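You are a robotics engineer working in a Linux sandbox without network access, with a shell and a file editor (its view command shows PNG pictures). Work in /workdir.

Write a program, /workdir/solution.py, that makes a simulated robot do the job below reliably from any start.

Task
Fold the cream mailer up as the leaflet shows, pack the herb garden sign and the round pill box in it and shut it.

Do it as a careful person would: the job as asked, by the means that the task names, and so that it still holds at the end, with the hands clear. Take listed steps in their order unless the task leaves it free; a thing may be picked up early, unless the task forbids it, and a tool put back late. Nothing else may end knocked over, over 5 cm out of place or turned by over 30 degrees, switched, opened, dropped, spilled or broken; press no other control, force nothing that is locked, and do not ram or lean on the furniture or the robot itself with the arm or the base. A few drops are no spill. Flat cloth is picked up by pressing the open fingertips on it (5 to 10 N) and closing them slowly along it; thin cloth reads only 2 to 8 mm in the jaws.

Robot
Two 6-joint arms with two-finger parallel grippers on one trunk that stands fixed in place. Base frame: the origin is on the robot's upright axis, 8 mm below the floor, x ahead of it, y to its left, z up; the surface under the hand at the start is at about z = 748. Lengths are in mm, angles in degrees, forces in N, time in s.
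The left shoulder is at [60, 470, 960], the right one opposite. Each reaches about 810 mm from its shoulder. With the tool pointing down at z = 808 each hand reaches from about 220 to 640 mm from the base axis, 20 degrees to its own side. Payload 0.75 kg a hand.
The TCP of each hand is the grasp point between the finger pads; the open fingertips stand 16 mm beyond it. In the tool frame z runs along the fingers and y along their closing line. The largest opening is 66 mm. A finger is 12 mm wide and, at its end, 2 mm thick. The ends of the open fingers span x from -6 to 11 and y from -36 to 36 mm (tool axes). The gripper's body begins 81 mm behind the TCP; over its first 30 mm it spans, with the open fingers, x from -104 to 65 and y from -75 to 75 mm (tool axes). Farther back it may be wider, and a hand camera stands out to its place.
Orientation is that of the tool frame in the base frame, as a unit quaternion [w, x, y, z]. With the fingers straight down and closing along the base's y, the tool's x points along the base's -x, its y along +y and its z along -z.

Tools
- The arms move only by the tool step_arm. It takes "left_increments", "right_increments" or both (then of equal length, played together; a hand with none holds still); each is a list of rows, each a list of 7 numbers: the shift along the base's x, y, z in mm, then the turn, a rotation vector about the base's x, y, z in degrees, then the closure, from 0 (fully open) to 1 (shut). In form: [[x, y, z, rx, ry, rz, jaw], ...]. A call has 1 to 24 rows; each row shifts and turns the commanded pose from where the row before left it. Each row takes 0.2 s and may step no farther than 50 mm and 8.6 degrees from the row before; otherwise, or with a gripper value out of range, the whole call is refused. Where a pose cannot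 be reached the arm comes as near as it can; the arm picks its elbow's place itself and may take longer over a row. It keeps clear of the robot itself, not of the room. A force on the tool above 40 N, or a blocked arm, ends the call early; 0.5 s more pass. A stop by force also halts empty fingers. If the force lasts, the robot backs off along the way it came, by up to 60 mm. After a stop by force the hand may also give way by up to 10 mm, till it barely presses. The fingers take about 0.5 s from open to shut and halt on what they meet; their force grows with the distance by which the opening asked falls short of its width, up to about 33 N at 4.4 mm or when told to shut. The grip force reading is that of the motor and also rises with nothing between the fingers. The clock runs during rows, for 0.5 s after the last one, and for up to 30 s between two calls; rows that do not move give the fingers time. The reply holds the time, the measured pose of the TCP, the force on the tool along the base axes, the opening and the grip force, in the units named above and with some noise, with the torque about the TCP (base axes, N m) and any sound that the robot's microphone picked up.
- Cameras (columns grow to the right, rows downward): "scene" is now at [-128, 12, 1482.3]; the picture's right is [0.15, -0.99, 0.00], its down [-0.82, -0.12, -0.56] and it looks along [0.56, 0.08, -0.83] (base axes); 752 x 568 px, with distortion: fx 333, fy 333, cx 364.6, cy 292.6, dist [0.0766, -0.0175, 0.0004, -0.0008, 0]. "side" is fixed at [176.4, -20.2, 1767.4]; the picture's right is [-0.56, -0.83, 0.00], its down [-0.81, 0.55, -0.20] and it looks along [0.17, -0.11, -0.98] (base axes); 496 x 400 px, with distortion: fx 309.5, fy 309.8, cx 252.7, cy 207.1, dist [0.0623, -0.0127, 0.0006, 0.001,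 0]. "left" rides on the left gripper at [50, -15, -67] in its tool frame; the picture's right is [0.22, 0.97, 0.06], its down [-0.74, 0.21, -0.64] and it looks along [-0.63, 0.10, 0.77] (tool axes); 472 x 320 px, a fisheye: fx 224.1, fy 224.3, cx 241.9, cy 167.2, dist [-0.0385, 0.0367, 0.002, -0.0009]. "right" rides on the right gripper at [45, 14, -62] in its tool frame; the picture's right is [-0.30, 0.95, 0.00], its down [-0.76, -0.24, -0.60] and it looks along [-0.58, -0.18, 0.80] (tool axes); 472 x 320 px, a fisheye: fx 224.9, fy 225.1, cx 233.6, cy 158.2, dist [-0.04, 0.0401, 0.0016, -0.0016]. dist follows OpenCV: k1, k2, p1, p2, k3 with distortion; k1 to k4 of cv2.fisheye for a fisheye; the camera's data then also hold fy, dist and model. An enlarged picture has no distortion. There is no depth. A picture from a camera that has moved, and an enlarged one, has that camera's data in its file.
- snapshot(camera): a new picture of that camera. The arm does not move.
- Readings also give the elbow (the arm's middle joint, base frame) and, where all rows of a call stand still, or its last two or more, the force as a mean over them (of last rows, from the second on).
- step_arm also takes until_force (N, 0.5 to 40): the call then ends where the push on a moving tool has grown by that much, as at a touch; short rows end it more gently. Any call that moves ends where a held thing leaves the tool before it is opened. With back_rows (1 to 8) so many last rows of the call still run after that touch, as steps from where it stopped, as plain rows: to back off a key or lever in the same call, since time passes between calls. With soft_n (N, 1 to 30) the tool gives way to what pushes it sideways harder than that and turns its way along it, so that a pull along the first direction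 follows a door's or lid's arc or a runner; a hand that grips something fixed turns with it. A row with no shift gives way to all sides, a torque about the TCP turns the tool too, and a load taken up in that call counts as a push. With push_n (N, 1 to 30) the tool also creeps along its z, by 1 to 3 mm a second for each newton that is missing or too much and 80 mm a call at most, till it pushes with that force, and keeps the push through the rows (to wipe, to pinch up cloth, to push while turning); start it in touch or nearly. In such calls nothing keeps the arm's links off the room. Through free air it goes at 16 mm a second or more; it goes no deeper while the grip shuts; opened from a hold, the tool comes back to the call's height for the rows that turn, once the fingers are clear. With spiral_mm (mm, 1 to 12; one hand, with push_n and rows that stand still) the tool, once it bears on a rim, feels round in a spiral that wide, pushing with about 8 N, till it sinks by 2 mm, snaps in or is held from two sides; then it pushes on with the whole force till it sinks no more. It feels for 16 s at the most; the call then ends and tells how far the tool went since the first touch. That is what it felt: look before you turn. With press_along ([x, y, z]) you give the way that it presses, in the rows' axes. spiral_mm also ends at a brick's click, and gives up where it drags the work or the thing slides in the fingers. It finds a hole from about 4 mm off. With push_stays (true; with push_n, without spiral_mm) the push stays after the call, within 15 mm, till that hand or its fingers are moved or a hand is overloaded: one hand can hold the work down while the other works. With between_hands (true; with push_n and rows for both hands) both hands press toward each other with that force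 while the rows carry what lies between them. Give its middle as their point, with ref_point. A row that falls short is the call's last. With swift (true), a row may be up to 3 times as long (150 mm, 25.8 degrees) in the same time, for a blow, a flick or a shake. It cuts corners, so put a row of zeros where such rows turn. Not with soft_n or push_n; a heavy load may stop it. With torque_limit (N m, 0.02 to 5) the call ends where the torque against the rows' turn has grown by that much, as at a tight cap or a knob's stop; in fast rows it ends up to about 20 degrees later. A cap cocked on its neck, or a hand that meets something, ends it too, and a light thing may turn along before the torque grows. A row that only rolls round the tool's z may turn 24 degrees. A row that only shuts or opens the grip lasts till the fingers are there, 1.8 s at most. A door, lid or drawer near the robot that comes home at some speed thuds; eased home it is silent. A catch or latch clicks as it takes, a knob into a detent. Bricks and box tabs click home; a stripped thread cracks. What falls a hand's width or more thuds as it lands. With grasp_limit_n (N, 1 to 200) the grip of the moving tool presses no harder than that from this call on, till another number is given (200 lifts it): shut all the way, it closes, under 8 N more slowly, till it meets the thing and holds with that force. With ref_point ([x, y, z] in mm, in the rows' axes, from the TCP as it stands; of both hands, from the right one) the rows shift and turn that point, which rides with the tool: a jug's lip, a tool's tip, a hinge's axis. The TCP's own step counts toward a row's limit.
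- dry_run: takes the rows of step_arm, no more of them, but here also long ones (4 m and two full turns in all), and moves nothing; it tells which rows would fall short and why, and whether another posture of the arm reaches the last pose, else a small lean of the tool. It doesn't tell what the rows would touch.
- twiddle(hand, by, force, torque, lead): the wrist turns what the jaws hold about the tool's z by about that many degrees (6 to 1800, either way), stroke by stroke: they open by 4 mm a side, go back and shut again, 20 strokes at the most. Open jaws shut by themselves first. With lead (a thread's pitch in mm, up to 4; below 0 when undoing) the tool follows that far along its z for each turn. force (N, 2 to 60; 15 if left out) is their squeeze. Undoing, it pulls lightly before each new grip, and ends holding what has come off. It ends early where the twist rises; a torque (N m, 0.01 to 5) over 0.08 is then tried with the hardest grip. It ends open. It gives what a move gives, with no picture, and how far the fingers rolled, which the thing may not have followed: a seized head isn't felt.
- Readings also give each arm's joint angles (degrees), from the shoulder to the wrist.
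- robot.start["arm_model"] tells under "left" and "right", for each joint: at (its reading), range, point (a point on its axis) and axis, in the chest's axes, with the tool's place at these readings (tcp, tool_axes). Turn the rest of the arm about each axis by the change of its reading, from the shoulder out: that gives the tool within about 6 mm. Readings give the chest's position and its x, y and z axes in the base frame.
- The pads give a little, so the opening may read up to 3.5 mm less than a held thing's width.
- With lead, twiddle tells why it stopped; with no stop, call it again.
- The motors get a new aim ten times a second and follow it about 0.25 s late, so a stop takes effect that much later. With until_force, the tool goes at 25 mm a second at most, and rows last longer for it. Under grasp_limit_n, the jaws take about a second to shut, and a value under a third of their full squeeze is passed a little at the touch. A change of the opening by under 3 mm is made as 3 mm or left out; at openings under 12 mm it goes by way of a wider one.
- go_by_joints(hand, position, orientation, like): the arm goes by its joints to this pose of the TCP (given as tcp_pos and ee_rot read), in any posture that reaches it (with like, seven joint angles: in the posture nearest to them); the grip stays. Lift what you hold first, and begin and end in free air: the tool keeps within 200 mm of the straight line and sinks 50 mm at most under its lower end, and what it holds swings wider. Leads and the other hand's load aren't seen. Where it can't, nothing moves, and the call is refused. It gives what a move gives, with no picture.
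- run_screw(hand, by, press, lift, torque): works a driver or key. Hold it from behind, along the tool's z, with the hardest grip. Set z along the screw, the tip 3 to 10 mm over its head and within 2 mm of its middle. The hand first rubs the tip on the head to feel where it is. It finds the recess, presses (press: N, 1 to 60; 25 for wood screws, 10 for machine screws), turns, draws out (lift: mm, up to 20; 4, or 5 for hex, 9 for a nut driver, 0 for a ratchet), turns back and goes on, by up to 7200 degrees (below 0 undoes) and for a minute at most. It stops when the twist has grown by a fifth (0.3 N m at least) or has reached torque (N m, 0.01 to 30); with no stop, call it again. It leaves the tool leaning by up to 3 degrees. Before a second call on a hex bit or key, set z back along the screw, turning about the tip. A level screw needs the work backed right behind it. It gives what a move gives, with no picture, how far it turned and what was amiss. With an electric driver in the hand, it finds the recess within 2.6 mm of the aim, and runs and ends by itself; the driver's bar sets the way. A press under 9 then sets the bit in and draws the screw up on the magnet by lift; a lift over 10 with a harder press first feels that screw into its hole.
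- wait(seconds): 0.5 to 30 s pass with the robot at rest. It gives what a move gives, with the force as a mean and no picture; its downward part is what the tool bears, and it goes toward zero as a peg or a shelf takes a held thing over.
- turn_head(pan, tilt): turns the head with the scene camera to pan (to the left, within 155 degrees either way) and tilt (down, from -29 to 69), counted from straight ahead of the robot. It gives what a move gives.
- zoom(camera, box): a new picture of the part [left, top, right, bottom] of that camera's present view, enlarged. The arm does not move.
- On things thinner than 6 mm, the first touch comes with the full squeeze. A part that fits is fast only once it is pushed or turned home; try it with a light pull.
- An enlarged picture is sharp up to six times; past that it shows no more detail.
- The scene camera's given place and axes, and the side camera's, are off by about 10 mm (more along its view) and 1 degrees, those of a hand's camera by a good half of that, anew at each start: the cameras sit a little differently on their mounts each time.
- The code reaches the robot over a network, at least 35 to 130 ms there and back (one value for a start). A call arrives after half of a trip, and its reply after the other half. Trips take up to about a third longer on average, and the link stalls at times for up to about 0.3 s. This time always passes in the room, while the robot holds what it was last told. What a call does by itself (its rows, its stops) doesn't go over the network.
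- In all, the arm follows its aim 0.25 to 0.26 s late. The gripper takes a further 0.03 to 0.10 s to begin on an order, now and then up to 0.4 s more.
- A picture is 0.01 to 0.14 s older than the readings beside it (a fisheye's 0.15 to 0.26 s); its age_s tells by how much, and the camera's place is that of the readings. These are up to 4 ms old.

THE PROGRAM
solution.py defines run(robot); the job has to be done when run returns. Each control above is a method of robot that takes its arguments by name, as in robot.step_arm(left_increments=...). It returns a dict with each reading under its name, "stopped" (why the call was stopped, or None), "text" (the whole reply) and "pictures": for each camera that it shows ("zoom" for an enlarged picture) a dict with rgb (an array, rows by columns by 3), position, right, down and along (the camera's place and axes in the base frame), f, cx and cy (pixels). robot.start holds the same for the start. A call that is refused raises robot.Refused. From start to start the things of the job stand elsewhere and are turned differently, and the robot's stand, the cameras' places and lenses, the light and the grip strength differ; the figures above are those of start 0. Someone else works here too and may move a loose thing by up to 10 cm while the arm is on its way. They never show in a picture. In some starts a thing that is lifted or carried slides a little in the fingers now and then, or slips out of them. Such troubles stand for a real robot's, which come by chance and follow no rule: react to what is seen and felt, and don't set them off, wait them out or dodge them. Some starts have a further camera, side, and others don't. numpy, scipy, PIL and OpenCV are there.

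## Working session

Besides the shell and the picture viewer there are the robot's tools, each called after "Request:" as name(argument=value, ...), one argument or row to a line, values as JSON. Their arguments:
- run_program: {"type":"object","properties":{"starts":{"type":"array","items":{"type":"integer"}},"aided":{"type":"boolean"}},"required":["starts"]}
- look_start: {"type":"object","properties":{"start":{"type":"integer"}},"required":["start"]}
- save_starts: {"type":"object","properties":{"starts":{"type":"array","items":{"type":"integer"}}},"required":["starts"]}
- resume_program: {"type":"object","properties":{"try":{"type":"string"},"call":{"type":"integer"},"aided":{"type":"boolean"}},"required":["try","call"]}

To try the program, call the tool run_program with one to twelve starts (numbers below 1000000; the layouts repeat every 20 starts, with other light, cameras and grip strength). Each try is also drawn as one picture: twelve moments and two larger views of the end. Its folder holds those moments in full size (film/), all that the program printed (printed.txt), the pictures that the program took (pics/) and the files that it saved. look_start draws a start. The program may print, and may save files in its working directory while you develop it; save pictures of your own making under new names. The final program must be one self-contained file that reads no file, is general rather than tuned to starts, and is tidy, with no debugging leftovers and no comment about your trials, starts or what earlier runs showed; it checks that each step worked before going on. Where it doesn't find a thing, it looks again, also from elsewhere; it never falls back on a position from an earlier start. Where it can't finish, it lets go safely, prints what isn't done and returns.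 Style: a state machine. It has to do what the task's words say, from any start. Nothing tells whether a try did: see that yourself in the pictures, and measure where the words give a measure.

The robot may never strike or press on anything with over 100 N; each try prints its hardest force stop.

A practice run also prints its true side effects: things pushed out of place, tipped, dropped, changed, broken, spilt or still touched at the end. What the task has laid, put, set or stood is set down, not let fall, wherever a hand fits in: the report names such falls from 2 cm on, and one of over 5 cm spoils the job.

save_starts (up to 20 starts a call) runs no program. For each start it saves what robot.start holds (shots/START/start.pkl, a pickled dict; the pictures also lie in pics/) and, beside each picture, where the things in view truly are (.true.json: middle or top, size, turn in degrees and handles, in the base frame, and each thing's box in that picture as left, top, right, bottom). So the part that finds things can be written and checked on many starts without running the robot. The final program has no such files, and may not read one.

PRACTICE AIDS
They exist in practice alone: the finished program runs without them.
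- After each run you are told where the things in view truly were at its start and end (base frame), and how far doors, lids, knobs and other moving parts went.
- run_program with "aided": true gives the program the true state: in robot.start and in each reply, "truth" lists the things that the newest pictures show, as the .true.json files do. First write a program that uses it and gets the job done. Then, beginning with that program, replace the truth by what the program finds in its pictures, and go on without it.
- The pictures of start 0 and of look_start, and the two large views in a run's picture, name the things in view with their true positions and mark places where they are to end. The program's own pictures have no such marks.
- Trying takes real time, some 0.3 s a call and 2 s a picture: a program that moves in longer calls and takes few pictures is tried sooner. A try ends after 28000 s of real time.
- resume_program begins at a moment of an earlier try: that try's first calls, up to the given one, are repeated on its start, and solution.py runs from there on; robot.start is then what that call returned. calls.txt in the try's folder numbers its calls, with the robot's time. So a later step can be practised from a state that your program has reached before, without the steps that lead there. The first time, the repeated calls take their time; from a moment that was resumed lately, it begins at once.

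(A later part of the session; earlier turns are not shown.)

```bash
cd /workdir && sed -n 420,900p solution.py
```

```text
    p, R, fits = picture.p, picture.R, []

    def score(turned):
        picture.p, picture.R = p, turned
        return picture.support(edges, points, outward, 8)

    for doubt in (0, 3, 9):
        way = np.arange(-doubt, doubt + 0.1, 1.5)
        picture.R = max([R @ from_rotvec((a, b, 0)) for a in way for b in way], key=score)
        found = picture.settle(np.exp(picture.blue) / 50, points, outward, 2 + 2 * doubt, 1 + doubt / 3, 6 + 2 * doubt)
        fits.append((found, picture.p, picture.R))
    found, picture.p, picture.R = max(fits, key=lambda fit: fit[0])
    return found


def fit_fingers(picture):
    """Correct a hand camera's place, given in the tool's frame, by the outline of the open fingertips."""
    sides = (((-4.8, 32.7, -4.5), (-1.3, 32.7, 15.5)), ((-1.3, 32.7, 15.5), (7.4, 32.7, 15.5)), ((7.4, 36.7, 15.5), (13, 42, -4.5)))
    points, outward = [], []
    for s in (1, -1):
        for a, b in np.array(sides) * (1, s, 1):
            points += list(np.linspace(a, b, 9)[1:-1])
            outward += [s * unit(np.cross(b - a, a - picture.p))] * 7
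    return picture.settle(-np.exp(picture.green) / 50, np.array(points), np.array(outward), 5, 0.8, 12)


def shows_table_beside(picture, mailer, side):
    """Tells whether the table shows close beside a side wall, which a wall that leans out would hide."""
    def redness(y, z):
        points = mailer.to_room([(x, side * y, z) for x in range(-30, 31, 10)])
        return np.median(picture.sample(picture.red - picture.green, picture.project(points)))

    return redness(50, CARD) - redness(100, 30) > 0.08


def shows_shut(picture, mailer):
    """Seen from a side, nothing stands out over the front, back and far edges of a shut box's top."""
    far = -np.sign(mailer.to_own(picture.p)[1])
    corners = mailer.to_room(np.array([(-55.5, -85, 61.5), (-55.5, 89, 63), (55, 89, 63), (55, -85, 61)]) * (1, far, 1))
    falls = []
    for a, b in zip(corners, corners[1:]):
        points, outward = np.linspace(a, b, 22)[1:-1], far * unit(np.cross(b - a, a - picture.p))
        inside, outside = (picture.sample(picture.warm, picture.project(points + outward * way)) for way in (-5, 5))
        falls += list(inside - outside > 0.5)
    return np.mean(falls) > 0.88


def track(picture, mailer, changed, span):
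    """Follow the mailer after these creases were worked on. Tells which share of its edges is found."""
    moved = hanging_on(changed)
    if span > 20:
        search_mailer(picture, mailer, span, 40, 10, moved)
    stayed = fit_mailer(picture, mailer, (), moved), mailer.origin, mailer.yaw
    search_mailer(picture, mailer, 18, 7, 3, moved)
    if fit_mailer(picture, mailer, (), moved) < stayed[0]:
        mailer.origin, mailer.yaw = stayed[1:]
    for index, name in enumerate(changed):
        search_crease([picture], mailer, name, hanging_on(changed[index + 1:]))
    creases = [name for name, angle in mailer.angles.items() if name in moved or angle and name in ("back", "lid")]
    fit_mailer(picture, mailer, creases)
    return fit_mailer(picture, mailer, creases)


# ----------------------------------------------------------------------------
# The arms: where the hand truly is, and what to command to get it somewhere.
# ----------------------------------------------------------------------------

DOWN = tool_axes(-EZ, EY)
JOINT_PLAY = vec(0.22, 0.0, 0.46, 0.14, 0.11, 0.28)
JOINT_PLAY_PER_NM = vec(0, 0.095, 0, 0, 0, 0)
JOINT_SAG_PER_NM = vec(0, 0.17, 0.17, 0.3, 0.2, 0)
JOINT_STIFFNESS = vec(1.25, 4.8, 3.9, 0.9, 1.7, 0.4)
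JOINT_FLEX_PER_NM = vec(0, 0, 0.3, 1.5, 0, 0)


def arm_statics(hand, p, R):
    """Joint angles, the Jacobian (mm and degrees per degree) and each joint's load from gravity (N m)."""
    q, _ = arm_joints(hand, p, R)
    shoulder = vec(60, 470 * SIDE[hand], 960)
    waist = turn(EZ, q[0])
    across = waist @ EY
    elbow = shoulder + waist @ turn(EY, q[1] + UPPER_BEND) @ EZ * UPPER_ARM
    forearm = waist @ turn(EY, q[1] + q[2])
    wrist = p - R[:, 2] * WRIST_TO_TCP
    axes = np.array([EZ, across, across, forearm[:, 2], forearm @ turn(EZ, q[3]) @ EY, R[:, 2]])
    points = np.array([shoulder, shoulder, elbow, wrist, wrist, wrist])
    load = np.zeros(6)
    for centre, mass, joints in (((shoulder + elbow) / 2, 0.9, 2), ((elbow + wrist) / 2, 0.75, 3),
                                 (p - R @ vec(12, 0, 105), 0.75, 6)):
        load[:joints] += (np.cross(centre - points, -EZ * 0.00981 * mass) * axes).sum(1)[:joints]
    return q, np.vstack([np.radians(np.cross(axes, p - points).T), axes.T]), load


class Arm:
    def __init__(self, hand, reading):
        self.hand = hand
        self.offsets = np.zeros(6)
        self.flex = JOINT_FLEX_PER_NM.copy()
        self.shift = np.zeros(3)
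        self.lead = np.zeros(6)
        self.bias = np.zeros(6)
        self.jaw = 0.0
        self.take(reading)
        camera, (p, R) = Camera(reading["pictures"][hand]), self.read
        self.mount = self.given_mount = ((camera.p - p) @ R, R.T @ camera.R)
        self.restart()
        self.command = (self.command[0], DOWN if np.linalg.norm(rotvec(self.read[1] @ DOWN.T)) < 3 else self.command[1])

    def take(self, reading):
        self.read = (np.array(reading[self.hand + "_tcp_pos"], float), from_quat(reading[self.hand + "_ee_rot"]))
        self.force = np.array(reading[self.hand + "_contact_force"], float)
        self.width = float(reading[self.hand + "_grip_width"])

    def restart(self):
        """Go on from where the hand is, as after a stop."""
        self.aim, self.push = self.pose, np.zeros(3)
        self.joints = arm_joints(self.hand, *self.read)[0]
        self.lead = np.zeros(6)
        self.command = self.command_for(*self.aim)

    def to_true(self, p, R, statics=None):
        _, J, load = statics or arm_statics(self.hand, p, R)
        e = J @ (self.offsets + self.flex * load)
        return p + e[:3] + self.shift, from_rotvec(e[3:]) @ R

    def to_read(self, p, R):
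        pr, Rr = p, R
        for _ in range(2):
            pt, Rt = self.to_true(pr, Rr)
            pr, Rr = pr + p - pt, R @ Rt.T @ Rr
        return pr, Rr

    @property
    def pose(self):
        return self.to_true(*self.read)

    def camera_place(self, p, R):
        """Where the hand's camera is when the hand is truly at (p, R)."""
        return p + R @ self.mount[0], R @ self.mount[1]

    def command_for(self, p, R):
        """The command that brings the hand to a true pose: it leads each joint by its friction and its sag."""
        p, R = self.to_read(p, R)
        q, J, load = arm_statics(self.hand, p, R)
        self.lead = np.clip(self.lead + ((q - self.joints + 180) % 360 - 180) / 0.06, -1, 1)
        self.joints = q
        torque = np.degrees(J[:3].T @ self.push) / 1000
        e = J @ (self.lead * (JOINT_PLAY + JOINT_PLAY_PER_NM * abs(load)) - JOINT_SAG_PER_NM * load
                 + torque / JOINT_STIFFNESS)
        return p + e[:3] - self.bias[:3], from_rotvec(e[3:]) @ R @ from_rotvec(-self.bias[3:])

    def row_to(self, p, R, jaw, push):
        self.push = push
        pc, Rc = self.command_for(p, R)
        shift, spin = pc - self.command[0], rotvec(Rc @ self.command[1].T)
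        shift *= min(1, 49.5 / max(np.linalg.norm(shift), 1e-9))
        spin *= min(1, 8.5 / max(np.linalg.norm(spin), 1e-9))
        self.command = (self.command[0] + shift, from_rotvec(spin) @ self.command[1])
        self.aim, self.jaw = (p, R), jaw
        return [float(x) for x in (*shift, *spin, np.clip(jaw, 0, 1))]

    def miss(self):
        p, R = self.pose
        return np.r_[p - self.aim[0], rotvec(self.aim[1].T @ R)]

    def learn(self):
        """After a move through free air: take up what the model of the joints leaves over. Tells how much that is."""
        miss = self.miss()
        self.bias += 0.7 * miss
        return np.linalg.norm(miss[:3])


# ----------------------------------------------------------------------------
# Moves. They are written for the right hand in the mailer's frame; the left
# hand makes their mirror image.
# ----------------------------------------------------------------------------

TIP = vec(3.5, 0, 16)
OPEN = 66.0
NO_FORCE = np.zeros(3)


class Trouble(Exception):
    """A step did not go as it should."""


def lean(toward, tilt, yaw):
    """The tool turned by yaw about the upright, then tilted so that the fingers point to the bearing `toward`."""
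    return turn(turn(EZ, toward) @ EY, -tilt) @ turn(EZ, yaw) @ DOWN


class Rig:
    def __init__(self, robot):
        self.robot = robot
        self.arms = {name: Arm(name, robot.start) for name in HANDS}
        self.heard = []

    def call(self, name, **arguments):
        try:
            reply = getattr(self.robot, name)(**arguments)
        except self.robot.Refused as refusal:
            for arm in self.arms.values():
                arm.restart()
            raise Trouble("%s was refused: %s" % (name, refusal))
        if "left_tcp_pos" in reply:
            for arm in self.arms.values():
                arm.take(reply)
        for line in reply["text"].split("\n"):
            if line.startswith("heard:"):
                self.heard += [word.strip() for word in line[6:].split(",")]
        return reply

    def rows(self, arm, path, speed):
        """Cut a path of (position, orientation, closure, force) into rows."""
        rows = []
        (p0, R0), jaw0, f0 = arm.aim, arm.jaw, arm.push
        for p, R, jaw, f in path:
            spin = rotvec(R @ R0.T)
            n = int(np.ceil(max(0.5, np.linalg.norm(p - p0) / speed, np.linalg.norm(spin) / 7, np.linalg.norm(f - f0) / 5)))
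            rows += [(p0 + (p - p0) * s, from_rotvec(spin * s) @ R0, jaw0 + (jaw - jaw0) * s, f0 + (f - f0) * s)
                     for s in steps(0, 1, n)]
            p0, R0, jaw0, f0 = p, R, jaw, f
        return rows

    def move(self, paths, speed=30, free=False, **options):
        """Play the hands' paths together. After a free move the arms learn what they missed by."""
        rows = {name: self.rows(self.arms[name], path, speed) for name, path in paths.items()}
        idle = {name: [(*arm.aim, arm.jaw, arm.push)] for name, arm in self.arms.items() if name not in rows}
        count = max(map(len, rows.values()))
        done = 0
        while done < count:
            batch = range(done, min(count, done + 24))
            reply = self.call("step_arm", **options, **{
                name + "_increments": [self.arms[name].row_to(*own[min(i, len(own) - 1)]) for i in batch]
                for name, own in rows.items()})
            short = re.search(r"out of reach.*?row (\d+).*?short by ([\d.]+) mm and ([\d.]+)", reply["text"])
            if short:
                for name in rows:
                    self.arms[name].restart()
                if float(short[2]) > 12 or float(short[3]) > 5:
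                    raise Trouble("a pose is out of the arm's reach")
                done += int(short[1])
            elif reply["stopped"]:
                # A stop ends the push of both hands. Card that gives way in the jaws causes one too, and does no harm.
                for arm in self.arms.values():
                    arm.restart()
                if "left the tool" not in reply["stopped"]:
                    raise Trouble(reply["stopped"])
                if idle:
                    self.move(idle)
                row = re.search(r"row (\d+)", reply["stopped"])
                done += int(row[1]) if row else len(batch)
                count = max(count, done + 1)
            else:
                done += len(batch)
        if free:
            self.arrive(paths)

    def arrive(self, paths):
        for _ in range(3):
            if max(self.arms[name].learn() for name in paths) < 10:
                return
            self.move({name: path[-1:] for name, path in paths.items()})
        raise Trouble("a hand does not get to its place")


class Hand:
    def __init__(self, rig, mailer, name):
        self.rig, self.mailer, self.name, self.arm = rig, mailer, name, rig.arms[name]
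        self.mirror = np.diag([1.0, -SIDE[name], 1.0])
        self.load = None

    def about(self, origin):
        """The same hand, working about this point in the base's axes."""
        return Hand(self.rig, Mailer(origin), self.name)

    def at(self, point, R, gap=0.0, pad=0, force=NO_FORCE):
        """A waypoint that puts a fingertip (pad -1 or 1), or the point between the two, at `point`."""
        axes = self.mailer.axes @ self.mirror
        R = axes @ R @ self.mirror
        tip = self.mirror @ (TIP + EY * pad * gap / 2)
        return self.mailer.origin + axes @ np.asarray(point, float) - R @ tip, R, 1 - gap / OPEN, axes @ np.asarray(force, float)

    def here(self, shift=NO_FORCE, gap=None, force=NO_FORCE):
        axes = self.mailer.axes @ self.mirror
        p, R = self.arm.aim
        return p + axes @ np.asarray(shift, float), R, self.arm.jaw if gap is None else 1 - gap / OPEN, axes @ np.asarray(force, float)

    def tip(self):
        p, R = self.arm.pose
        return self.mirror @ self.mailer.axes.T @ (p + R @ TIP - self.mailer.origin)

    def go(self, *path, speed=30, free=False, **options):
        self.rig.move({self.name: path}, speed, free, **options)

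    def way_home(self, height=130):
        rise = max(0.0, height - self.tip()[2])
        home = self.about((380, -25, self.mailer.origin[2])).at((0, -255, 150), lean(90, 20, 90), OPEN * (1 - self.arm.jaw))
        return [self.here(), self.here(EZ * rise), home]

    def home(self, height=130):
        self.go(*self.way_home(height), speed=40)

    def press(self, x, y, R, gap=OPEN, pad=0, force=20.0, above=80):
        """Hold the card down with the fingertips."""
        point = vec(x, y, CARD + 5 * abs(R[2, 0]))
        self.go(self.at(point + vec(0, -0.3, 1) * above, R, gap, pad), self.at(point + EZ * 12, R, gap, pad), free=True)
        self.go(self.at(point, R, gap, pad), self.at(point, R, gap, pad, -EZ * force), speed=5)


# ----------------------------------------------------------------------------
# The cameras, and their calibration and the arms' against the flat blank.
# ----------------------------------------------------------------------------

WORK_PLACE = vec(350, 0, 742)
WORK_AREA = np.array([(x, y, WORK_PLACE[2]) for x in (230, 760) for y in (-540, 540)])


class Eyes:
    def __init__(self, rig):
        self.rig = rig
        rig.call("turn_head", pan=0, tilt=55)
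        self.scene = Camera(rig.call("snapshot", camera="scene")["pictures"]["scene"])

    def view(self, points, margin=0.0):
        """An enlarged picture from the head that holds these points."""
        pixels = self.scene.project(np.vstack([points + margin * way for way in (EX, -EX, EY, -EY)]))
        whole = vec(*self.scene.rgb.shape[1::-1])
        half = whole / 2 * np.clip((np.ptp(pixels, axis=0) / whole).max(), 1 / 6, 1)
        middle = np.clip((pixels.min(0) + pixels.max(0)) / 2, half, whole - half)
        reply = self.rig.call("zoom", camera="scene", box=[*(middle - half).tolist(), *(middle + half).tolist()])
        picture = Picture(reply["pictures"]["zoom"])
        picture.p, picture.R = self.scene.p, self.scene.R
        return picture

    def from_hand(self, arm):
        picture = Picture(self.rig.call("snapshot", camera=arm.hand)["pictures"][arm.hand])
        picture.p, picture.R = arm.camera_place(*arm.pose)
        return picture


# The fingertips' place and the hand's lean for each calibration picture.
CALIBRATION_POSES = (((0, -230, 150), (90, 10, 90)), ((-40, -130, 120), (90, 10, 0)), ((0, -200, 80), (90, 20, 60)),
                     ((-40, -120, 55), (60, 10, 10)), ((130, -140, 55), (120, 15, 70)), ((20, -110, 70), (90, 48, 90)),
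                     ((0, -230, 55), (90, 35, 100)), ((-50, -150, 50), (60, 12, 110)), ((70, -210, 50), (90, 6, 170)),
                     ((90, -110, 50), (0, 17, 180)))
# How far off they may be: the camera's mount, the joints' zeros, the shoulder's place, the joints' flex.
ARM_SPREAD = np.repeat([6, 0.6, 3, 2, 0.6], [3, 3, 6, 3, 6])
BLANK_SPREAD = vec(30, 30, 20, 3)
Sighting = namedtuple("Sighting", "arm read statics p R")


def solve_arms(arms, mailer, sightings, mounts_known=False):
    """Fit the arms' errors and the blank's place to where the hands' cameras stood in the blank's frame."""
    place = np.r_[mailer.origin, mailer.yaw]

    def misfits(x):
        mailer.origin, (mailer.yaw,) = np.split(place + x[:4] * BLANK_SPREAD, [3])
        for arm, own in zip(arms, x[4:].reshape(2, -1)):
            shift, spin, arm.offsets, arm.shift, flex = np.split(own * ARM_SPREAD, [3, 6, 12, 15])
            arm.flex = JOINT_FLEX_PER_NM + flex
            if not mounts_known:
                arm.mount = arm.given_mount[0] + shift, from_rotvec(spin) @ arm.given_mount[1]
        axes, rows = mailer.axes, [x]
        for seen in sightings:
            p, R = seen.arm.camera_place(*seen.arm.to_true(*seen.read, seen.statics))
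            rows += [mailer.origin + axes @ (seen.p + 100 * seen.R[:, 2]) - p - 100 * R[:, 2], 3 * rotvec(axes @ seen.R @ R.T)]
        return np.concatenate(rows)

    x = np.zeros(4 + 2 * len(ARM_SPREAD))
    for _ in range(3):
        rest = misfits(x)
        slopes = np.column_stack([(misfits(x + nudge) - rest) * 100 for nudge in np.eye(len(x)) / 100])
        x = x - np.linalg.lstsq(slopes, rest, rcond=None)[0]
    return abs(misfits(x)[len(x):]).reshape(-1, 6).max(1)


def calibrate(rig, eyes, mailer):
    scene = mailer.to_own(eyes.scene.p), mailer.axes.T @ eyes.scene.R
    arms, sightings, shots = list(rig.arms.values()), [], {name: [] for name in HANDS}

    def solve(**options):
        while (misfits := solve_arms(arms, mailer, sightings, **options)).max(initial=0) > 3:
            del sightings[np.argmax(misfits)]
        eyes.scene.p, eyes.scene.R = mailer.to_room(scene[0]), mailer.axes @ scene[1]
        for arm in arms:
            arm.aim = arm.pose
        return misfits

    for point, way in CALIBRATION_POSES:
        place = Mailer((WORK_PLACE[0], np.clip(mailer.origin[1] / 3, -40, 40), mailer.origin[2]))
        rig.move({name: [Hand(rig, place, name).at(point, lean(*way), OPEN)] * 2 for name in HANDS}, 40)
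        for arm in arms:
            picture = eyes.from_hand(arm)
            shots[arm.hand].append(picture)
            if fit_camera(picture, mailer) > 60:
                sightings.append(Sighting(arm, arm.read, arm_statics(arm.hand, *arm.read), mailer.to_own(picture.p), mailer.axes.T @ picture.R))
        solve()
    for arm in arms:
        steady = Picture({**shots[arm.hand][0].data, "rgb": np.percentile([shot.rgb for shot in shots[arm.hand]], 85, axis=0)})
        steady.p, steady.R = arm.mount
        if fit_fingers(steady) < 24 or sum(seen.arm is arm for seen in sightings) < 7:
            raise Trouble("the %s hand's camera does not see enough to calibrate the arm" % arm.hand)
        arm.mount = steady.p, steady.R
    solve(mounts_known=True)


# ----------------------------------------------------------------------------
# The table and the things to be packed.
# ----------------------------------------------------------------------------

CELL = 4
ITEM_HEIGHT = 16.5


def level_grid(low, high, z):
    x, y = np.mgrid[low[0]:high[0]:CELL, low[1]:high[1]:CELL]
    return np.dstack([x, y, np.full(x.shape, float(z))])


def hull(points):
    return cv2.convexHull(np.float32(points[:, :2]))


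def depth_in(polygon, point):
    """How far a point lies inside a polygon; negative outside."""
    return cv2.pointPolygonTest(polygon, (float(point[0]), float(point[1])), True)


class Item:
    """A flat lilac-grey thing whose outline is a rectangle with round corners."""

    def __init__(self, name, length, width, corner):
        self.name, self.length, self.width, self.is_round = name, length, width, length == width
        self.origin, self.yaw, self.size = None, 0.0, 1.0
        self.on_its_way = self.packed = False
        outline = [((length / 2 - corner) * np.sign(cosd(a)) + corner * cosd(a), (width / 2 - corner) * np.sign(sind(a)) + corner * sind(a))
                   for a in (np.arange(6, 360, 12) if self.is_round else (1, 89, 91, 179, 181, 269, 271, 359))]
        self.rim, self.normals = np.split(edge_samples(np.array(outline), 7.0) * (1, 1, 0, 1, 1, 0), 2, 1)

    def outline(self):
        return self.origin + self.size * self.rim @ turn(EZ, -self.yaw)

    def silhouette(self, eye, origin, yaw, size=1.0):
        points, normals = origin + size * self.rim @ turn(EZ, -yaw), self.normals @ turn(EZ, -yaw)
        return points + EZ * ITEM_HEIGHT * (((points - eye) * normals).sum(-1, keepdims=True) > 0), normals

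    def find(self, picture, places, enough):
        """Look for the item at these places; `enough` is the share of its outline that has to show."""
        lilac = (0.25 * picture.red + 0.75 * picture.blue - picture.green) / 0.05
        places = places[picture.shows(picture.project(places))]
        if len(places) < 2:
            return False
        scale = picture.scale(places.mean(0))
        soft = blur(lilac, 1.5 * scale)
        ring = np.array([(cosd(a), sind(a), 0) for a in range(0, 360, 45)])
        within, around = (picture.sample(soft, picture.project(places[:, None] + EZ * ITEM_HEIGHT / 2 + ring * r)) for r in (15, 50))
        places = places[np.argsort(np.median(around, 1) - np.percentile(within, 25, axis=1))[:600]]

        def score(yaw):
            points, normals = self.silhouette(picture.p, places[:, None], yaw)
            inner, outer = (picture.sample(soft, picture.project(points + normals * d)) for d in (-5, 5))
            return np.tanh(inner - outer).mean(1)

        yaws = [0] if self.is_round else np.arange(0, 180, 7.5)
        scores = np.array([score(yaw) for yaw in yaws])
        i, j = np.unravel_index(np.argmax(scores), scores.shape)
        if scores[i, j] < enough:
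            return False

        def changed(x):
            return places[j] + (x[0], x[1], 0), yaws[i] + x[2], 1 + x[3] / 100

        points, normals = self.silhouette(picture.p, places[j], yaws[i])
        x, _, _ = picture.fit([1.7 * blur(lilac, 1.2)] * 2, np.zeros(len(points), bool),
                              lambda x: picture.project(self.silhouette(picture.p, *changed(x))[0] * (1, 1, 0) + points * EZ),
                              picture.project(points + normals) - picture.project(points),
                              (5, 5, 0.01 if self.is_round else 5, 6), np.maximum(2, vec(6, 4, 2) * picture.scale(places[j])))
        self.origin, self.yaw, self.size = changed(x)
        return True
```

```bash
cd /workdir && head -40 runs/077_start136/out.txt | cut -c1-220; ls runs/077_start136
```

```text
# 0 t=0 survey
TROUBLE the flat mailer is not to be seen
   == 17 trouble off [ -2.9 -17.1] 6.3 
# 25 t=53 survey
TROUBLE the flat mailer is not to be seen
   == 40 trouble off [ -2.8 -17.1] 6.3 
# 48 t=103 survey
    . 94 left [ 0.4 -0.1 -1.2]
    . 94 right [-0.2 -0.7  1.4]
    . 94 calibrated [1.  0.3 0.9 1.1 0.3 0.4 0.7 1.  0.5 0.8 0.5 0.5 0.7 0.5 0.4 0.8 0.4 0.3 0.6 0.5] [371.3   8.5 747. ] -26.04
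   look 96 0.67 [372.2   8.7] -26 off [-0.3  4.7] -0.1 
# 96 t=172 back_wall
   look 97 0.80 [371.9   8.7] -26 off [-0.   4.7] -0.0 back=0
   look 101 0.71 [371.5   8.7] -26 off [0.3 4.9] -0.0 
    . 103 herb garden sign True 0.99 [ 454.6 -276.4  747. ] 27.36 1.05
    . 105 herb garden sign True 0.99 [ 454.3 -276.7  747. ] 27.29 1.04
    . 106 down [-0.4  0.5  6. ]
    . 107 hold 48.0 47.81
    . 108 hold 48.0 47.81
    . 108 aside [ 475. -380.  747.] 105.39
    . 109 hold 48.0 47.81
    . 114 round pill box True 1.0 [417.7 279.5 747. ] 0.0 0.94
    . 116 round pill box True 1.0 [418.3 280.2 747. ] -0.0 0.97
    . 117 down [-0.   0.   5.2]
    . 118 hold 45.9 49.26
    . 119 hold 45.9 49.26
    . 119 aside [475. 290. 747.] 57.52
    . 120 hold 45.9 49.26
   look 127 0.79 [371.8   8.8] -26 off [0.1 4.8] -0.0 
    130 l miss [1.3 9.  0.4] F [4.1 2.  5.8] w 0.0
   look 135 0.76 [359.  -11.7] -18 off [1.8 4.4] 0.2 
   look 136 0.75 [358.8 -11.5] -18 off [1.9 4.3] 0.3 back=1
   look 139 0.67 [358.8 -11.8] -18 off [1.8 4.6] 0.2 back=1
   == 144 lift off [1.8 4.6] 0.2 Rwing=5 back=7 lid=6
    145 r miss [-6.5  8.1 -1.4] F [ 6.5  1.2 -1.6] w 65.7
   == 146 lift off [1.8 4.6] 0.2 Rwing=0 back=1 lid=-1
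    147 r miss [-26.9  19.4  -2.7] F [ 4.9  2.5 -0.5] w 65.7
   == 148 lift off [1.8 4.6] 0.2 
   look 151 0.67 [358.9 -11.8] -18 off [1.8 4.5] 0.2 back=2
   == 156 lift off [1.8 4.5] 0.2 Rwing=6 back=7 lid=7
calls.txt
film
film.png
log.pkl
out.txt
pics
printed.txt
solution.py
```

```bash
cd /workdir && sed -n 900,1400p solution.py
```

```text
class Table:
    """The top's outline, and what stands on it behind the mailer."""

    def __init__(self, picture, mailer):
        grid = level_grid((200, -560), (860, 560), mailer.origin[2])
        green, light = (picture.sample(blur(layer, 1), picture.project(grid)) for layer in (picture.green - picture.red, picture.red))
        bare = green > np.percentile(green, 75) - 0.1
        bare = cv2.morphologyEx(np.uint8(bare & (light < np.median(light[bare]) + 0.3)), cv2.MORPH_OPEN, disc(5))
        parts, _ = ndimage.label(bare | cv2.dilate(np.uint8(panel_at(mailer.to_own(grid)) >= 0), disc(7)))
        self.top = hull(grid[(bare > 0) & (parts == 1 + np.argmax(np.bincount(parts.ravel())[1:]))])
        card, taken = hull(np.vstack(mailer.corners())), cv2.morphologyEx(1 - bare, cv2.MORPH_OPEN, disc(7)) > 0
        self.obstacles = np.array([(9999, 0, 0)] + [point for point in grid[taken & (grid[..., 0] > 500)]
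                                                    if depth_in(self.top, point) > 12 and depth_in(card, point) < -25])

    def leave_out(self, item):
        self.obstacles = self.obstacles[[depth_in(hull(item.outline()), point) < -25 for point in self.obstacles]]

    def clearance(self, points):
        return np.linalg.norm(self.obstacles[:, None, :2] - points[:, :2], axis=-1).min()


# ----------------------------------------------------------------------------
# Folding. Card springs back by about half, so a flap that has to stay is
# folded far past its place.
# ----------------------------------------------------------------------------


def slide(hands, way, table):
    """Drag the card over the table along a way of (origin, yaw), with a fingertip of each hand in the middle of a panel."""
    rig, mailer, R = hands[0].rig, hands[0].mailer, lean(100, 35, 90)
    spots = [(0, -120), (35, -120), (-35, -120), (30, -185), (-30, -185)]
    if mailer.angles["back"] < 3:
        spots += [(85, -108), (170, -100)]

    def finger(hand, spot, place, height=0.0, force=NO_FORCE):
        return hand.about(Mailer(*place).to_room(hand.mirror @ vec(*spot, CARD + 3))).at(EZ * height, R, force=force)

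    def strain(hand, spot):
        ends = [finger(hand, spot, place)[:2] for place in (way[0], way[-1])]
        return sum(max(0, 275 - p[0], arm_joints(hand.name, p, R)[1] - 570, 20 - depth_in(table.top, p)) for p, R in ends)

    def dragging(hand, spot):
        """Friction presses a finger that moves away from the robot harder down, so that one is given less."""
        ahead = finger(hand, spot, way[-1])[0] - finger(hand, spot, way[0])[0]
        ahead /= max(10, np.linalg.norm(ahead))
        press = 9 - 3 * ahead @ unit((1, -SIDE[hand.name], 0))
        return [finger(hand, spot, place, 0, 4 * ahead * (place is not way[0]) - EZ * press) for place in way]

    chosen = {hand: min(spots, key=lambda spot: strain(hand, spot)) for hand in hands}
    rig.move({hand.name: [finger(hand, spot, way[0], z) for z in (60, 10)] for hand, spot in chosen.items()}, free=True)
    rig.move({hand.name: dragging(hand, spot)[:1] for hand, spot in chosen.items()}, 4)
    rig.move({hand.name: dragging(hand, spot) for hand, spot in chosen.items()}, 10)
    mailer.origin, mailer.yaw = way[-1]
    rig.move({hand.name: hand.way_home(60) for hand in hands}, 40)


def scoop(hand, holder, edge, outward, hinge, axis, R, pad, top, preload, moment):
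    """Lift a flat edge by friction: a fingertip on the table presses against it and follows it round its crease."""
    edge, outward, hinge = vec(*edge, 1), vec(*outward, 0), vec(*hinge, 1)
    lift = moment / np.linalg.norm(np.cross(edge - hinge, axis))

    def lifted(a, push=0.0, off=0.0, rise=0.0):
        swing = turn(axis, a)
        force = swing @ (EZ * lift * min(1, a / 10) - outward * push) if push else NO_FORCE
        return hand.at(hinge + swing @ (edge + outward * off - hinge) + EZ * rise, R, OPEN, pad, force)

    before = edge + outward * 9
    hand.go(hand.at(before + EZ * 70, R, OPEN, pad), hand.at(before + EZ * 12, R, OPEN, pad), free=True)
    hand.go(hand.at(before, R, OPEN, pad, -EZ * 2), hand.at(edge, R, OPEN, pad, -EZ * 2), speed=4)
    brace = vec(outward[0], -outward[1], 0) * preload * 0.7
    hand.rig.move({holder.name: [holder.here(force=brace - EZ * 26)],
                   hand.name: [hand.at(edge, R, OPEN, pad, -outward * preload - EZ * 2)] * 2})
    rise = 0.0
    for stage in np.split(steps(0, top, 12), 4):
        hand.go(*[lifted(a, preload, rise=rise) for a in stage], speed=20)
        if np.linalg.norm(hand.arm.miss()[:2]) > 20:
            break
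        rise = np.clip(rise - 0.6 * hand.arm.miss()[2], 0, 7)
    hand.rig.move({holder.name: [holder.here(force=-EZ * 20)],
                   hand.name: [lifted(a, preload / 2) for a in steps(top, top / 2, 4)] + [lifted(top / 2, off=18)]}, 15)


def hold_for_lid(left):
    left.press(-28, 22, lean(90, 42, 90))


def start_back_wall(left, right):
    scoop(right, left, (204, -103), (0.94, -0.34), (54, -103), -EY, lean(160, 6, 70), -1, 48, 8, 240)
    right.home()


def behind_lid(right, a, r, y, push=0.0, tilt=50):
    return right.at((54 + r * cosd(a), y, r * sind(a)), lean(95, tilt, 90), force=push * vec(-sind(a), 0, cosd(a)))


def lift_lid(right, top):
    """Go under the tuck flap's corner and carry it round the back wall's crease."""
    corner = on_panel("tuck", 236, -72, **right.mailer.angles)
    rest = atan2d(corner[2], corner[0] - 54)
    entry = max(2.0, rest - 10)
    tilt = np.interp(entry, (2, 10), (44, 50))
    right.go(right.at((200, -190, 130), lean(95, tilt, 90)), behind_lid(right, entry + 4, 184, -150, tilt=tilt),
             behind_lid(right, entry + 2, 184, -95, tilt=tilt), free=True)
    right.go(behind_lid(right, entry, 184, -84, tilt=tilt), behind_lid(right, entry, 184, -64, tilt=tilt),
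             behind_lid(right, entry + 6, 182, -50), speed=8)
    right.go(*[behind_lid(right, a, 180, -50) for a in steps(entry + 6, top, 10)], speed=20)


def leave_lid(right, top, rest):
    right.go(*[behind_lid(right, a, 180, -52) for a in steps(top, rest - 12, 5)], behind_lid(right, rest - 12, 190, -170), speed=25)
    right.home()


def raise_back_wall(left, right):
    lift_lid(right, 98)
    leave_lid(right, 98, 42)


def set_back_wall(left, right):
    left.go(left.here(), left.here((-10, -30, 40)))
    left.press(0, -175, lean(100, 35, 100), above=40)
    lift_lid(right, 100)
    over = [behind_lid(right, 110, 165, -50), behind_lid(right, 120, 145, -48), behind_lid(right, 130, 125, -45, 2)]
    right.go(*over, speed=20)
    right.go(behind_lid(right, 133, 90, -30, 2, 35), behind_lid(right, 135, 64, -15, 4, 35), speed=15)
    right.go(right.at((4, -15, 37), lean(95, 35, 90), force=(-4.5, 0, -13)), speed=6)
    right.go(behind_lid(right, 135, 60, -15, 2, 35),
             behind_lid(right, 133, 90, -30, 0, 35), *over[::-1], speed=18)
    leave_lid(right, 110, 78)


def hold_for_front(left):
    left.press(-15, -70, lean(84, 40, 84), 58)


def start_front_wall(left, right):
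    scoop(right, left, (-115, 22), (-1, 0), (-54, 22), EY, lean(60, 15, 100), 1, 33, 10.8, 200)
    right.go(right.here(EZ * 30))


def raise_front_wall(left, right):
    def under(a, r, push=0.0):
        R = lean(np.interp(a, (50, 110), (20, 5)), np.interp(a, (50, 110), (18, 23)), np.interp(a, (70, 130), (90, 115)))
        way = min(a + 12, 160) if a > 120 else a
        return right.at((-54 - r * cosd(a), 55, 2 + r * sind(a)), R, 33, 1, push * vec(sind(way), 0, cosd(way)))

    def at_edge(a, push=0.0, off=0.0):
        point = (-54 - 61 * cosd(a) + 3 - off, 55, max(1, 61 * sind(a) - 10))
        return right.at(point, lean(20, 18, 90), np.interp(a, (25, 70), (OPEN, 33)), 1, push * vec(1, 0, 0.4))

    rest = right.mailer.angles["front"]
    left.go(left.here(), left.here((0, -25, 20)))
    left.press(12, -172, lean(90, 36, 90), above=20)
    right.go(*[right.at((-124, 55, z), lean(20, 18, 90), OPEN, 1) for z in (80, 12 + 50 * sind(rest))], speed=15, free=True)
    right.go(at_edge(rest, off=12), at_edge(rest), at_edge(rest + 4, 5), *[at_edge(a, 5) for a in steps(rest + 4, 70, 5)], speed=8)
    right.go(*[under(a, 51, 4) for a in steps(70, 135, 6)], speed=12)
    right.go(under(147, 53, 14), speed=6)
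    right.go(*[under(a, 50) for a in steps(147, 70, 7)], right.at((-85, 50, 110), lean(20, 18, 90), 33, 1), speed=15)
    right.home()


# For each ear: its angle, the hand's lean (bearing, tilt) and the opening of the jaws.
EAR_WAYS = {"back": ((-40, 95, 40, 56), (45, 90, 40, 56), (90, 80, 28, 56), (120, 62, 17, 50), (165, 25, 14, 40)),
            "front": ((-40, 85, 40, 0), (45, 90, 38, 0), (90, 100, 27, 0), (120, 125, 20, 0), (165, 150, 14, 0))}


def fold_ear(hand, wall):
    """Sweep an ear round its crease with one fingertip, low down so that its wall does not tip."""
    ways = np.array(EAR_WAYS[wall], float).T
    x = {"back": 66, "front": -66}[wall]

    def finger(point, a):
        toward, tilt, gap = (np.interp(a, ways[0], w) for w in ways[1:])
        return hand.at(point, lean(toward, tilt, 90), gap, -1)

    def behind(a):
        ear = "right %s ear" % wall
        return finger(on_panel(ear, x, -121, -3, **{wall: hand.mailer.angles[wall], ear: a}), a)

    outside = vec(x * 1.35, -122, 12)
    hand.go(finger(outside + (0, -70, 50), -40), finger(outside + (0, -25, 4), -40), free=True)
    hand.go(finger(outside, -40), *[behind(a) for a in steps(-15, 90, 7)], speed=10)
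    hand.go(*[behind(a) for a in steps(90, 170, 7)], speed=10)
    hand.go(*[behind(a) for a in steps(170, 65, 7)], finger((x / 2.5, -160, 50), 45), speed=18)


ACROSS = lean(0, 17, 180)


def hold_floor(hand):
    """Press on the floor with one finger, the jaws astride this hand's own side wall."""
    spot = vec(3, -60, CARD + 1)
    hand.go(hand.at((-30, -150, 120), ACROSS, OPEN, -1), hand.at(spot + EZ * 95, ACROSS, OPEN, -1),
            hand.at(spot + EZ * 12, ACROSS, OPEN, -1), free=True)
    hand.go(hand.at(spot, ACROSS, OPEN, -1), hand.at(spot, ACROSS, OPEN, -1, -EZ * 20), speed=5)


def leave_box(hand):
    x, y, _ = hand.tip()
    gap = OPEN * (1 - hand.arm.jaw)
    hand.go(hand.here(), hand.here(EZ * 20), hand.at((x - 3, y, 95), ACROSS, gap), hand.at((-25, -200, 130), ACROSS, gap))
    hand.home()


def start_side(hand, holder):
    R, preload = lean(90, 6, 180), 7
    hand.go(hand.at((0, -224, 80), R, OPEN, 1), hand.at((0, -224, 13), R, OPEN, 1), free=True)
    hand.go(hand.at((0, -222, 1), R, OPEN, 1, -EZ * 2), hand.at((0, -213.7, 1), R, OPEN, 1, -EZ * 2), speed=4)
    hand.rig.move({holder.name: [holder.here(force=(0, preload / 2, -20))],
                   hand.name: [hand.at((0, -213.7, 1), R, OPEN, 1, (0, preload, -2))]})
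    hand.go(*[hand.at((0, y, z), R, OPEN, 1, (0, preload * share, 1.5)) for y, z, share in (
        (-213, 8, 1), (-211, 17, 1), (-207, 27, 1), (-200, 37, 0.8), (-191, 46, 0.6), (-180, 53, 0.5))])
    hand.rig.move({holder.name: [holder.here(force=-EZ * 20)],
                   hand.name: [hand.at((0, y, z), R, OPEN, 1) for y, z in ((-195, 46), (-207, 35), (-225, 30), (-230, 70))]}, 15)


def behind_side(hand, a, r, R, push=0.0):
    return hand.at((0, -88.2 - r * cosd(a), MID + r * sind(a)), R, force=push * vec(0, sind(a), cosd(a)))


def raise_side(hand):
    R = lean(90, 42, 90)
    hand.go(hand.at((0, -250, 70), R), hand.at((0, -230, 12), R), free=True)
    hand.go(hand.at((0, -217, 4), R), hand.at((0, -198, 4), R),
            *[behind_side(hand, a, r, R, 1) for a, r in ((8, 105), (16, 98), (25, 88), (35, 75), (48, 60))], speed=8)
    hand.go(*[behind_side(hand, a, 54, R, 2.5) for a in steps(48, 88, 5)], speed=10)
    hand.go(*[behind_side(hand, a, 56, R) for a in steps(88, 40, 3)], hand.at((0, -190, 45), R), speed=20)


def check_clamp(hand, part):
    if hand.arm.width < 1:
        raise Trouble("the jaws have missed the %s" % part)


def crease_top(hand):
    """Bend the stiff crease on top of the outer wall, with the strip beyond it clamped in the jaws."""
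    def at_crease(a, tilt, gap, back=0.0, out=0.0):
        R = turn(EX, tilt) @ lean(0, 8, 180)
        point = on_panel("right outer", -15, -149.2, MID, right_outer=a) - R[:, 2] * back
        return hand.at(point, R, gap, force=out * vec(0, -sind(a), -cosd(a)))

    rest = hand.mailer.angles[hand.name + " outer"]
    hand.go(hand.here((0, -20, 30)), at_crease(rest, 15, OPEN, 85), at_crease(rest, 15, OPEN, 10), free=True)
    hand.go(at_crease(rest + 5, 15, 45, -2), at_crease(65, 15, 14, -2.5), speed=8)
    hand.go(at_crease(72, 15, 0, -2.5), at_crease(72, 15, 0, -2.5))
    check_clamp(hand, "side flap")
    hand.go(*[at_crease(a, tilt, 0, back, 2.5) for a, tilt, back in steps(vec(72, 15, -2.5), vec(5, -16, 0.5), 10)])
    hand.go(*[at_crease(a, tilt, 0, 1) for a, tilt in steps(vec(5, -16), vec(40, 0), 5)])
    hand.go(at_crease(40, 0, 40, 2), at_crease(40, 0, 40, 2), at_crease(40, 5, 40, 80))


def on_ears(hand, wall, force=0.0, rise=0.0, front=0.0, back=0.0):
    """A waypoint with a finger on the sloping edge of each ear; `front` and `back` draw these fingers farther in."""
    x, y, z = on_panel("right back ear", 105.3, -119.7, MID, back=wall, right_back_ear=88)
    return hand.at(((front - back) / 2, y + 15, z - 1.5 + rise), lean(90, 64, 90), min(OPEN, 2 * x - 16) - front - back, force=-EZ * force)


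def press_ears(hand):
    first = min(hand.mailer.angles["front"], hand.mailer.angles["back"], 85) - 3
    hand.go(hand.at((0, -130, 110), lean(90, 64, 90), OPEN), on_ears(hand, first, rise=22), free=True)
    hand.go(*[on_ears(hand, first, force) for force in (0, 7, 7)], speed=6)
    hand.go(*[on_ears(hand, *state) for state in steps(vec(first, 7), vec(92, 13), 8)])


def astride(hand, outer, inner, inward=0.0, down=0.0):
    """A waypoint with one fingertip outside the side wall and one inside, each given as (y, z)."""
    (y, z), (dy, dz) = np.add(outer, inner) / 2, np.subtract(inner, outer)
    R = turn(EX, atan2d(dz, dy)) @ lean(0, np.interp(y, (-140, -100), (8, 15)), 180)
    return hand.at((np.interp(z, (20, 50), (-3, -8)), y, z), R, min(OPEN, np.hypot(dy, dz)), force=(0, inward, -down))


def roll_side(hand):
    """The outer finger stands the outer wall up while the inner finger rolls the inner wall down."""
    angles = {"right " + panel: hand.mailer.angles[hand.name + " " + panel] for panel in ("outer", "top", "inner")}
    y = min(-159, on_panel("right inner", 0, -216, **angles)[1] - 24)
    hand.go(astride(hand, (y - 66, 110), (y - 2, 126)), astride(hand, (y - 64, 60), (y, 77)), free=True)
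    over = 11 * (angles["right top"] + angles["right inner"] > 90)
    hand.go(astride(hand, (-163, 58), (-100, 76 + over), 1), astride(hand, (-133, 46), (-70 - over / 2, 65 + over), 1.5), speed=10)
    hand.go(astride(hand, (-116, 47), (-58, 65 + over), 2), astride(hand, (-104, 50), (-53, 65 + over / 2), 2), speed=7)
    for inward in (2.5, 3.7, 5, 6.5):
        hand.go(astride(hand, (-89, 52), (-48, 62), inward), speed=7)
        if hand.tip()[1] > -70:
            break
    hand.go(astride(hand, (-89, 40), (-50, 40), inward - 1.5, 2), astride(hand, (-90, 17), (-56, 17)), speed=7)
    if hand.tip()[2] > 32:
        raise Trouble("the %s inner wall does not roll down" % hand.name)
    hand.go(*[astride(hand, (-90, z), (y, z)) for y, z in steps(vec(-56, 17), vec(-82, 23), 7)], grasp_limit_n=20)
    for draw_tabs_home in (stroke_down, wring, wring):
        if "click" not in hand.rig.heard:
            draw_tabs_home(hand)
    hand.go(*[astride(hand, (-99, z), (-73, z)) for z in (45, 80)], speed=15)


def stroke_down(hand):
    """Pinch the rolled wall and bear down till the fingers slide, which draws the tabs into their slots."""
    def pinch(z, gap=0.0, down=0.0):
        return astride(hand, (-85 - gap / 2, z), (-85 + gap / 2, z), 0, down)

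    hand.go(pinch(24), pinch(24), grasp_limit_n=20)
    for down in (12, 17, 22, 27):
        hand.go(pinch(17, 0, down), speed=4, grasp_limit_n=10)
        z = hand.tip()[2]
        if z < 13 or "click" in hand.rig.heard:
            break
    hand.go(pinch(z), pinch(z, 17), pinch(z, 17), pinch(24, 17), speed=10, grasp_limit_n=200)


def wring(hand):
    """Pinch the rolled wall hard near its top and tip the hand over the box: the inner finger draws the inner wall down."""
    def pinch(tilt, down=0.0, gap=0.0):
        inner = vec(-6, -80.5, 62.5 - (16 + 9 * sind(tilt)) / cosd(tilt))
        across = turn(EX, -tilt) @ EY * (9 + 16 * sind(tilt)) / cosd(tilt)
        return hand.at(inner - across / 2, turn(EX, -tilt) @ lean(0, 15, 180), gap, force=-EZ * down)

    hand.go(pinch(0, gap=15), speed=10)
    hand.go(*[pinch(0)] * 4, pinch(0, 12))
    for tilt in (8, 14, 20):
        hand.go(pinch(tilt - 3, 12), pinch(tilt, 12))
        if "click" in hand.rig.heard:
            break
    hand.go(pinch(tilt), pinch(tilt, gap=25), pinch(tilt, gap=25), pinch(0, gap=17))


def press_ridge(hand, force=20):
    def over(z, down=0.0):
        return hand.at((-4, -84, z), lean(25, 19, 180), 4, force=-EZ * down)

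    hand.go(over(90), over(76), free=True)
    hand.go(over(65), over(63, force), speed=5)


def haul(hand, way):
    """Draw the box along a way of (origin, yaw) by its locked side wall."""
    def grip(z, gap):
        return hand.at((-6, -85, z), ACROSS, gap)

    hand.go(grip(125, 40), grip(80, 40), free=True)
    hand.go(grip(45, 40), grip(45, 0), grip(45, 0), speed=10, grasp_limit_n=16)
    check_clamp(hand, "side wall")
    path = []
    for hand.mailer.origin, hand.mailer.yaw in way:
        path.append(grip(47, 0))
    hand.go(*path, speed=10)
    hand.go(grip(45, 40), grip(45, 40), grip(100, 40), speed=15, grasp_limit_n=200)
    hand.home()


def hold_front(hand, y, tilt):
    """Clamp the front wall and bear down on it."""
    def finger(x, z, gap, aside=0.0, force=0.0):
        return hand.at((x, y - aside, z), lean(90, tilt, 90), gap, -1, -EZ * force)

    hand.go(finger(-60, 120, OPEN, y + 200), finger(-65, 90, OPEN, 20), finger(-44, 75, OPEN), free=True)
    hand.go(finger(-44, 47, OPEN), *[finger(x, 47, gap) for x, gap in steps(vec(-44, OPEN), vec(-54, 0), 6)], finger(-54, 47, 0),
            finger(-54, 47, 0, force=18), speed=12)
    check_clamp(hand, "front wall")


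def leave_front(hand):
    hand.go(hand.here(), hand.here(gap=30), hand.here(-EX * 8, 50), hand.here(-EX * 22, OPEN), hand.here((-22, 0, 30), OPEN),
            hand.here((-50, -30, 45), OPEN), hand.at((-80, -250, 150), lean(90, 20, 90), OPEN))


def fold_tuck(hand, top=122):
    """Clamp the tuck flap's end and twist it about its crease."""
    lid = hand.mailer.angles["lid"]

    def grip(a, gap=0.0, out=0.0):
        point = on_panel("tuck", 256, -50 - out, MID, back=90, lid=lid, tuck=a)
        return hand.at(point, turn(-EY, lid + a) @ lean(90, 82, -90), gap)

    turning = [hand.at((10, -260, 200), lean(90, tilt, yaw), 50) for tilt, yaw in ((40, 45), (60, -20))]
    hand.go(*turning, grip(0, 50, 130), grip(0, 50, 40), free=True)
    hand.go(grip(0, 50), grip(0, 15), grip(0), grip(0), speed=15)
    check_clamp(hand, "tuck flap")
    hand.go(*[grip(a) for a in steps(0, top, 18)])
    hand.go(*[grip(a) for a in steps(top, 68, 8)], grip(68, 25), grip(68, 25), grip(68, 25, 110), turning[0])
    hand.home()


def fold_wing(hand):
    """Sweep a wing round with the near finger, then squeeze it flat against the lid, the far finger behind the lid."""
    R, lid = lean(90, 62, 90), hand.mailer.angles["lid"]

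    def behind(a, push=0.0):
        point = on_panel("right wing", 170, -117, -3, back=90, lid=lid, right_wing=a)
        return hand.at(point, R, OPEN, 1, push * vec(-cosd(a - 30), sind(a - 30), 0))

    def squeeze(gap):
        return hand.at(on_panel("lid", 170, -50, 4, back=90, lid=lid), R, gap)

    hand.go(hand.at((75, -200, 135), R, OPEN, 1), hand.at((75, -140, 118), R, OPEN, 1), free=True)
    hand.go(behind(-25), *[behind(*state) for state in steps(vec(-10, 1), vec(55, 3.5), 7)], speed=10)
    hand.go(*[behind(*state) for state in steps(vec(55, 3.5), vec(130, 1), 7)], speed=10)
    hand.go(*[squeeze(gap) for gap in steps(OPEN, 7, 6)], squeeze(7))
    hand.go(squeeze(35), squeeze(OPEN), *[behind(a) for a in steps(135, 75, 4)], hand.at((15, -190, 130), R, OPEN, 1), speed=18)
    hand.home()


def roof(hand, lid, tuck, gap=62.0, force=0.0, off=0.0, y=-12):
    """A waypoint with the near fingertip on the tuck flap and the far one behind the lid."""
    swing = turn(EY, min(40, 29 + gap / 2 - lid))
    point = on_panel("tuck", 221 + gap / 2, y, -1 - off, back=90, lid=lid, tuck=tuck) + swing @ EZ * 3
    return hand.at(point, swing @ lean(90, 48, 90), gap, 1, force * vec(np.interp(lid, (28, 54), (-0.45, 0.3)), 0, -1))


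def sinking(lid):
    """For an angle of the lid: that of the tuck flap, the opening of the jaws and their push."""
    return vec(lid, *(np.interp(lid, (26, 54, 67), values) for values in ((108, 114, 108), (54, 62, 62), (4.5, 4.5, 4.5))))


def hold_side(hand):
    """Bear down on the side wall, with the hand lying low and clear of the lid."""
    def over(z, force=0.0, y=-83.5):
        return hand.at((-25, y, z), lean(90, 62, 90), force=-EZ * force)

    hand.go(over(110, y=-120), over(79), free=True)
    hand.go(over(67), over(66, 18), speed=5)


def bend_tuck(hand):
    """Bend the tuck flap under and start the lid on its way. Tells how far the lid should have come."""
    lid, tuck = hand.mailer.angles["lid"], hand.mailer.angles["tuck"]
    bent = min(lid + 20, 44)
    hand.go(*[roof(hand, lid, tuck, off=off, y=y) for off, y in ((25, -170), (25, -12), (12, -12))], free=True)
    hand.go(*[roof(hand, *state) for state in steps(vec(lid, tuck, 62, 0), vec(bent, 108, 62, 4.5), 6)], speed=8)
    hand.go(*[roof(hand, *sinking(a)) for a in steps(bent, bent + 9, 4)], speed=8)
    return bent + 9


def tuck_in(hand, lid):
    hand.go(*[roof(hand, *sinking(a)) for a in steps(lid, 54, 8)], speed=10)
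    hand.go(*[roof(hand, *sinking(a)) for a in steps(54, 67, 5)], speed=10)


def press_lid(hand, lid=70):
    """Tells whether the lid went all the way down."""
    def on_lid(a, force=0.0, rise=0.0):
        return hand.at(on_panel("lid", 172, -10, -3, back=90, lid=a) + EZ * rise, lean(90, 48, 90), OPEN, -1, -EZ * force)

    if hand.tip()[1] < -100:
        hand.go(on_lid(lid, rise=45), on_lid(lid, rise=10), free=True)
    hand.go(on_lid(lid, 6), *[on_lid(a, 8) for a in steps(lid, 90, 6)], speed=6)
    if hand.tip()[2] > 67:
        hand.go(on_lid(90, 15), speed=6)
    down = hand.tip()[2] < 70
    hand.go(hand.here(), hand.here(EZ * 40))
    hand.home()
    return down


# ----------------------------------------------------------------------------
# Carrying the items.
# ----------------------------------------------------------------------------

HAND_CORNERS = np.array([(x, s * y, z) for x, y, z in ((-21, 76, -78), (30, 76, -78), (-120, 22, -93), (-120, 22, -140), (72, 32, -56))
                         for s in (1, -1)], float)
SLAB_EDGE, SLAB_TOP = 165, 833
GRIP_HEIGHT = 5.0


def awkwardness(hand, point, R, table):
    """By how much a grasp comes too near the arm's limits, the robot's slab, the box or the leaflet."""
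    p, R, *_ = hand.about(point).at(EZ * GRIP_HEIGHT, R)
    q, reach = arm_joints(hand.name, p, R)
    corners, card = p + HAND_CORNERS @ R.T, np.vstack(hand.mailer.corners())
    standing = card[card[:, 2] > hand.mailer.origin[2] + 50]
    excess = [reach - 565, 22 - q[4], abs(q[3]) - 100, abs(wrap(SIDE[hand.name] * q[5] - 60) + 60) - 160,
              30 - table.clearance(corners), 20 + np.minimum(SLAB_EDGE - corners[:, 0], SLAB_TOP - corners[:, 2]).max()]
    if len(standing):
        excess.append(25 + max(depth_in(hull(standing), corner) for corner in corners))
    return np.maximum(excess, 0).sum()


def best_grasp(hand, item, table):
    """The jaws close across the item; the hand leans as it has to in the box, if it can."""
    first, step = (0, 20) if item.is_round else (wrap(-SIDE[hand.name] * item.yaw, 180), 180)
    ways = [(yaw + 180, tilt, yaw) for yaw in np.arange(first - 180, 260, step) if yaw > -70 for tilt in (16, 6, -5)]
    return lean(*min(ways, key=lambda way: awkwardness(hand, item.origin, lean(*way), table) + (16 - way[1]) / 3 + abs(way[2] - 110) / 100))


def find_from_hand(eyes, hand, item, middle, span, enough=0.79):
    found = item.find(eyes.from_hand(hand.arm), level_grid(middle - span, middle + span, middle[2]).reshape(-1, 3), enough)
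    return found


def holds(hand, item):
    return abs(hand.arm.width - item.width) < 12


def check_hold(hand, item):
    if not holds(hand, item):
        raise Trouble("the %s is not in the fingers" % item.name)


def look_closer(eyes, hand, item, R, heights):
    spot = hand.about(item.origin)
    spot.go(*[spot.at(EZ * z, R, OPEN) for z in heights + heights[-1:]], free=True)
    return find_from_hand(eyes, hand, item, item.origin, 130)
```

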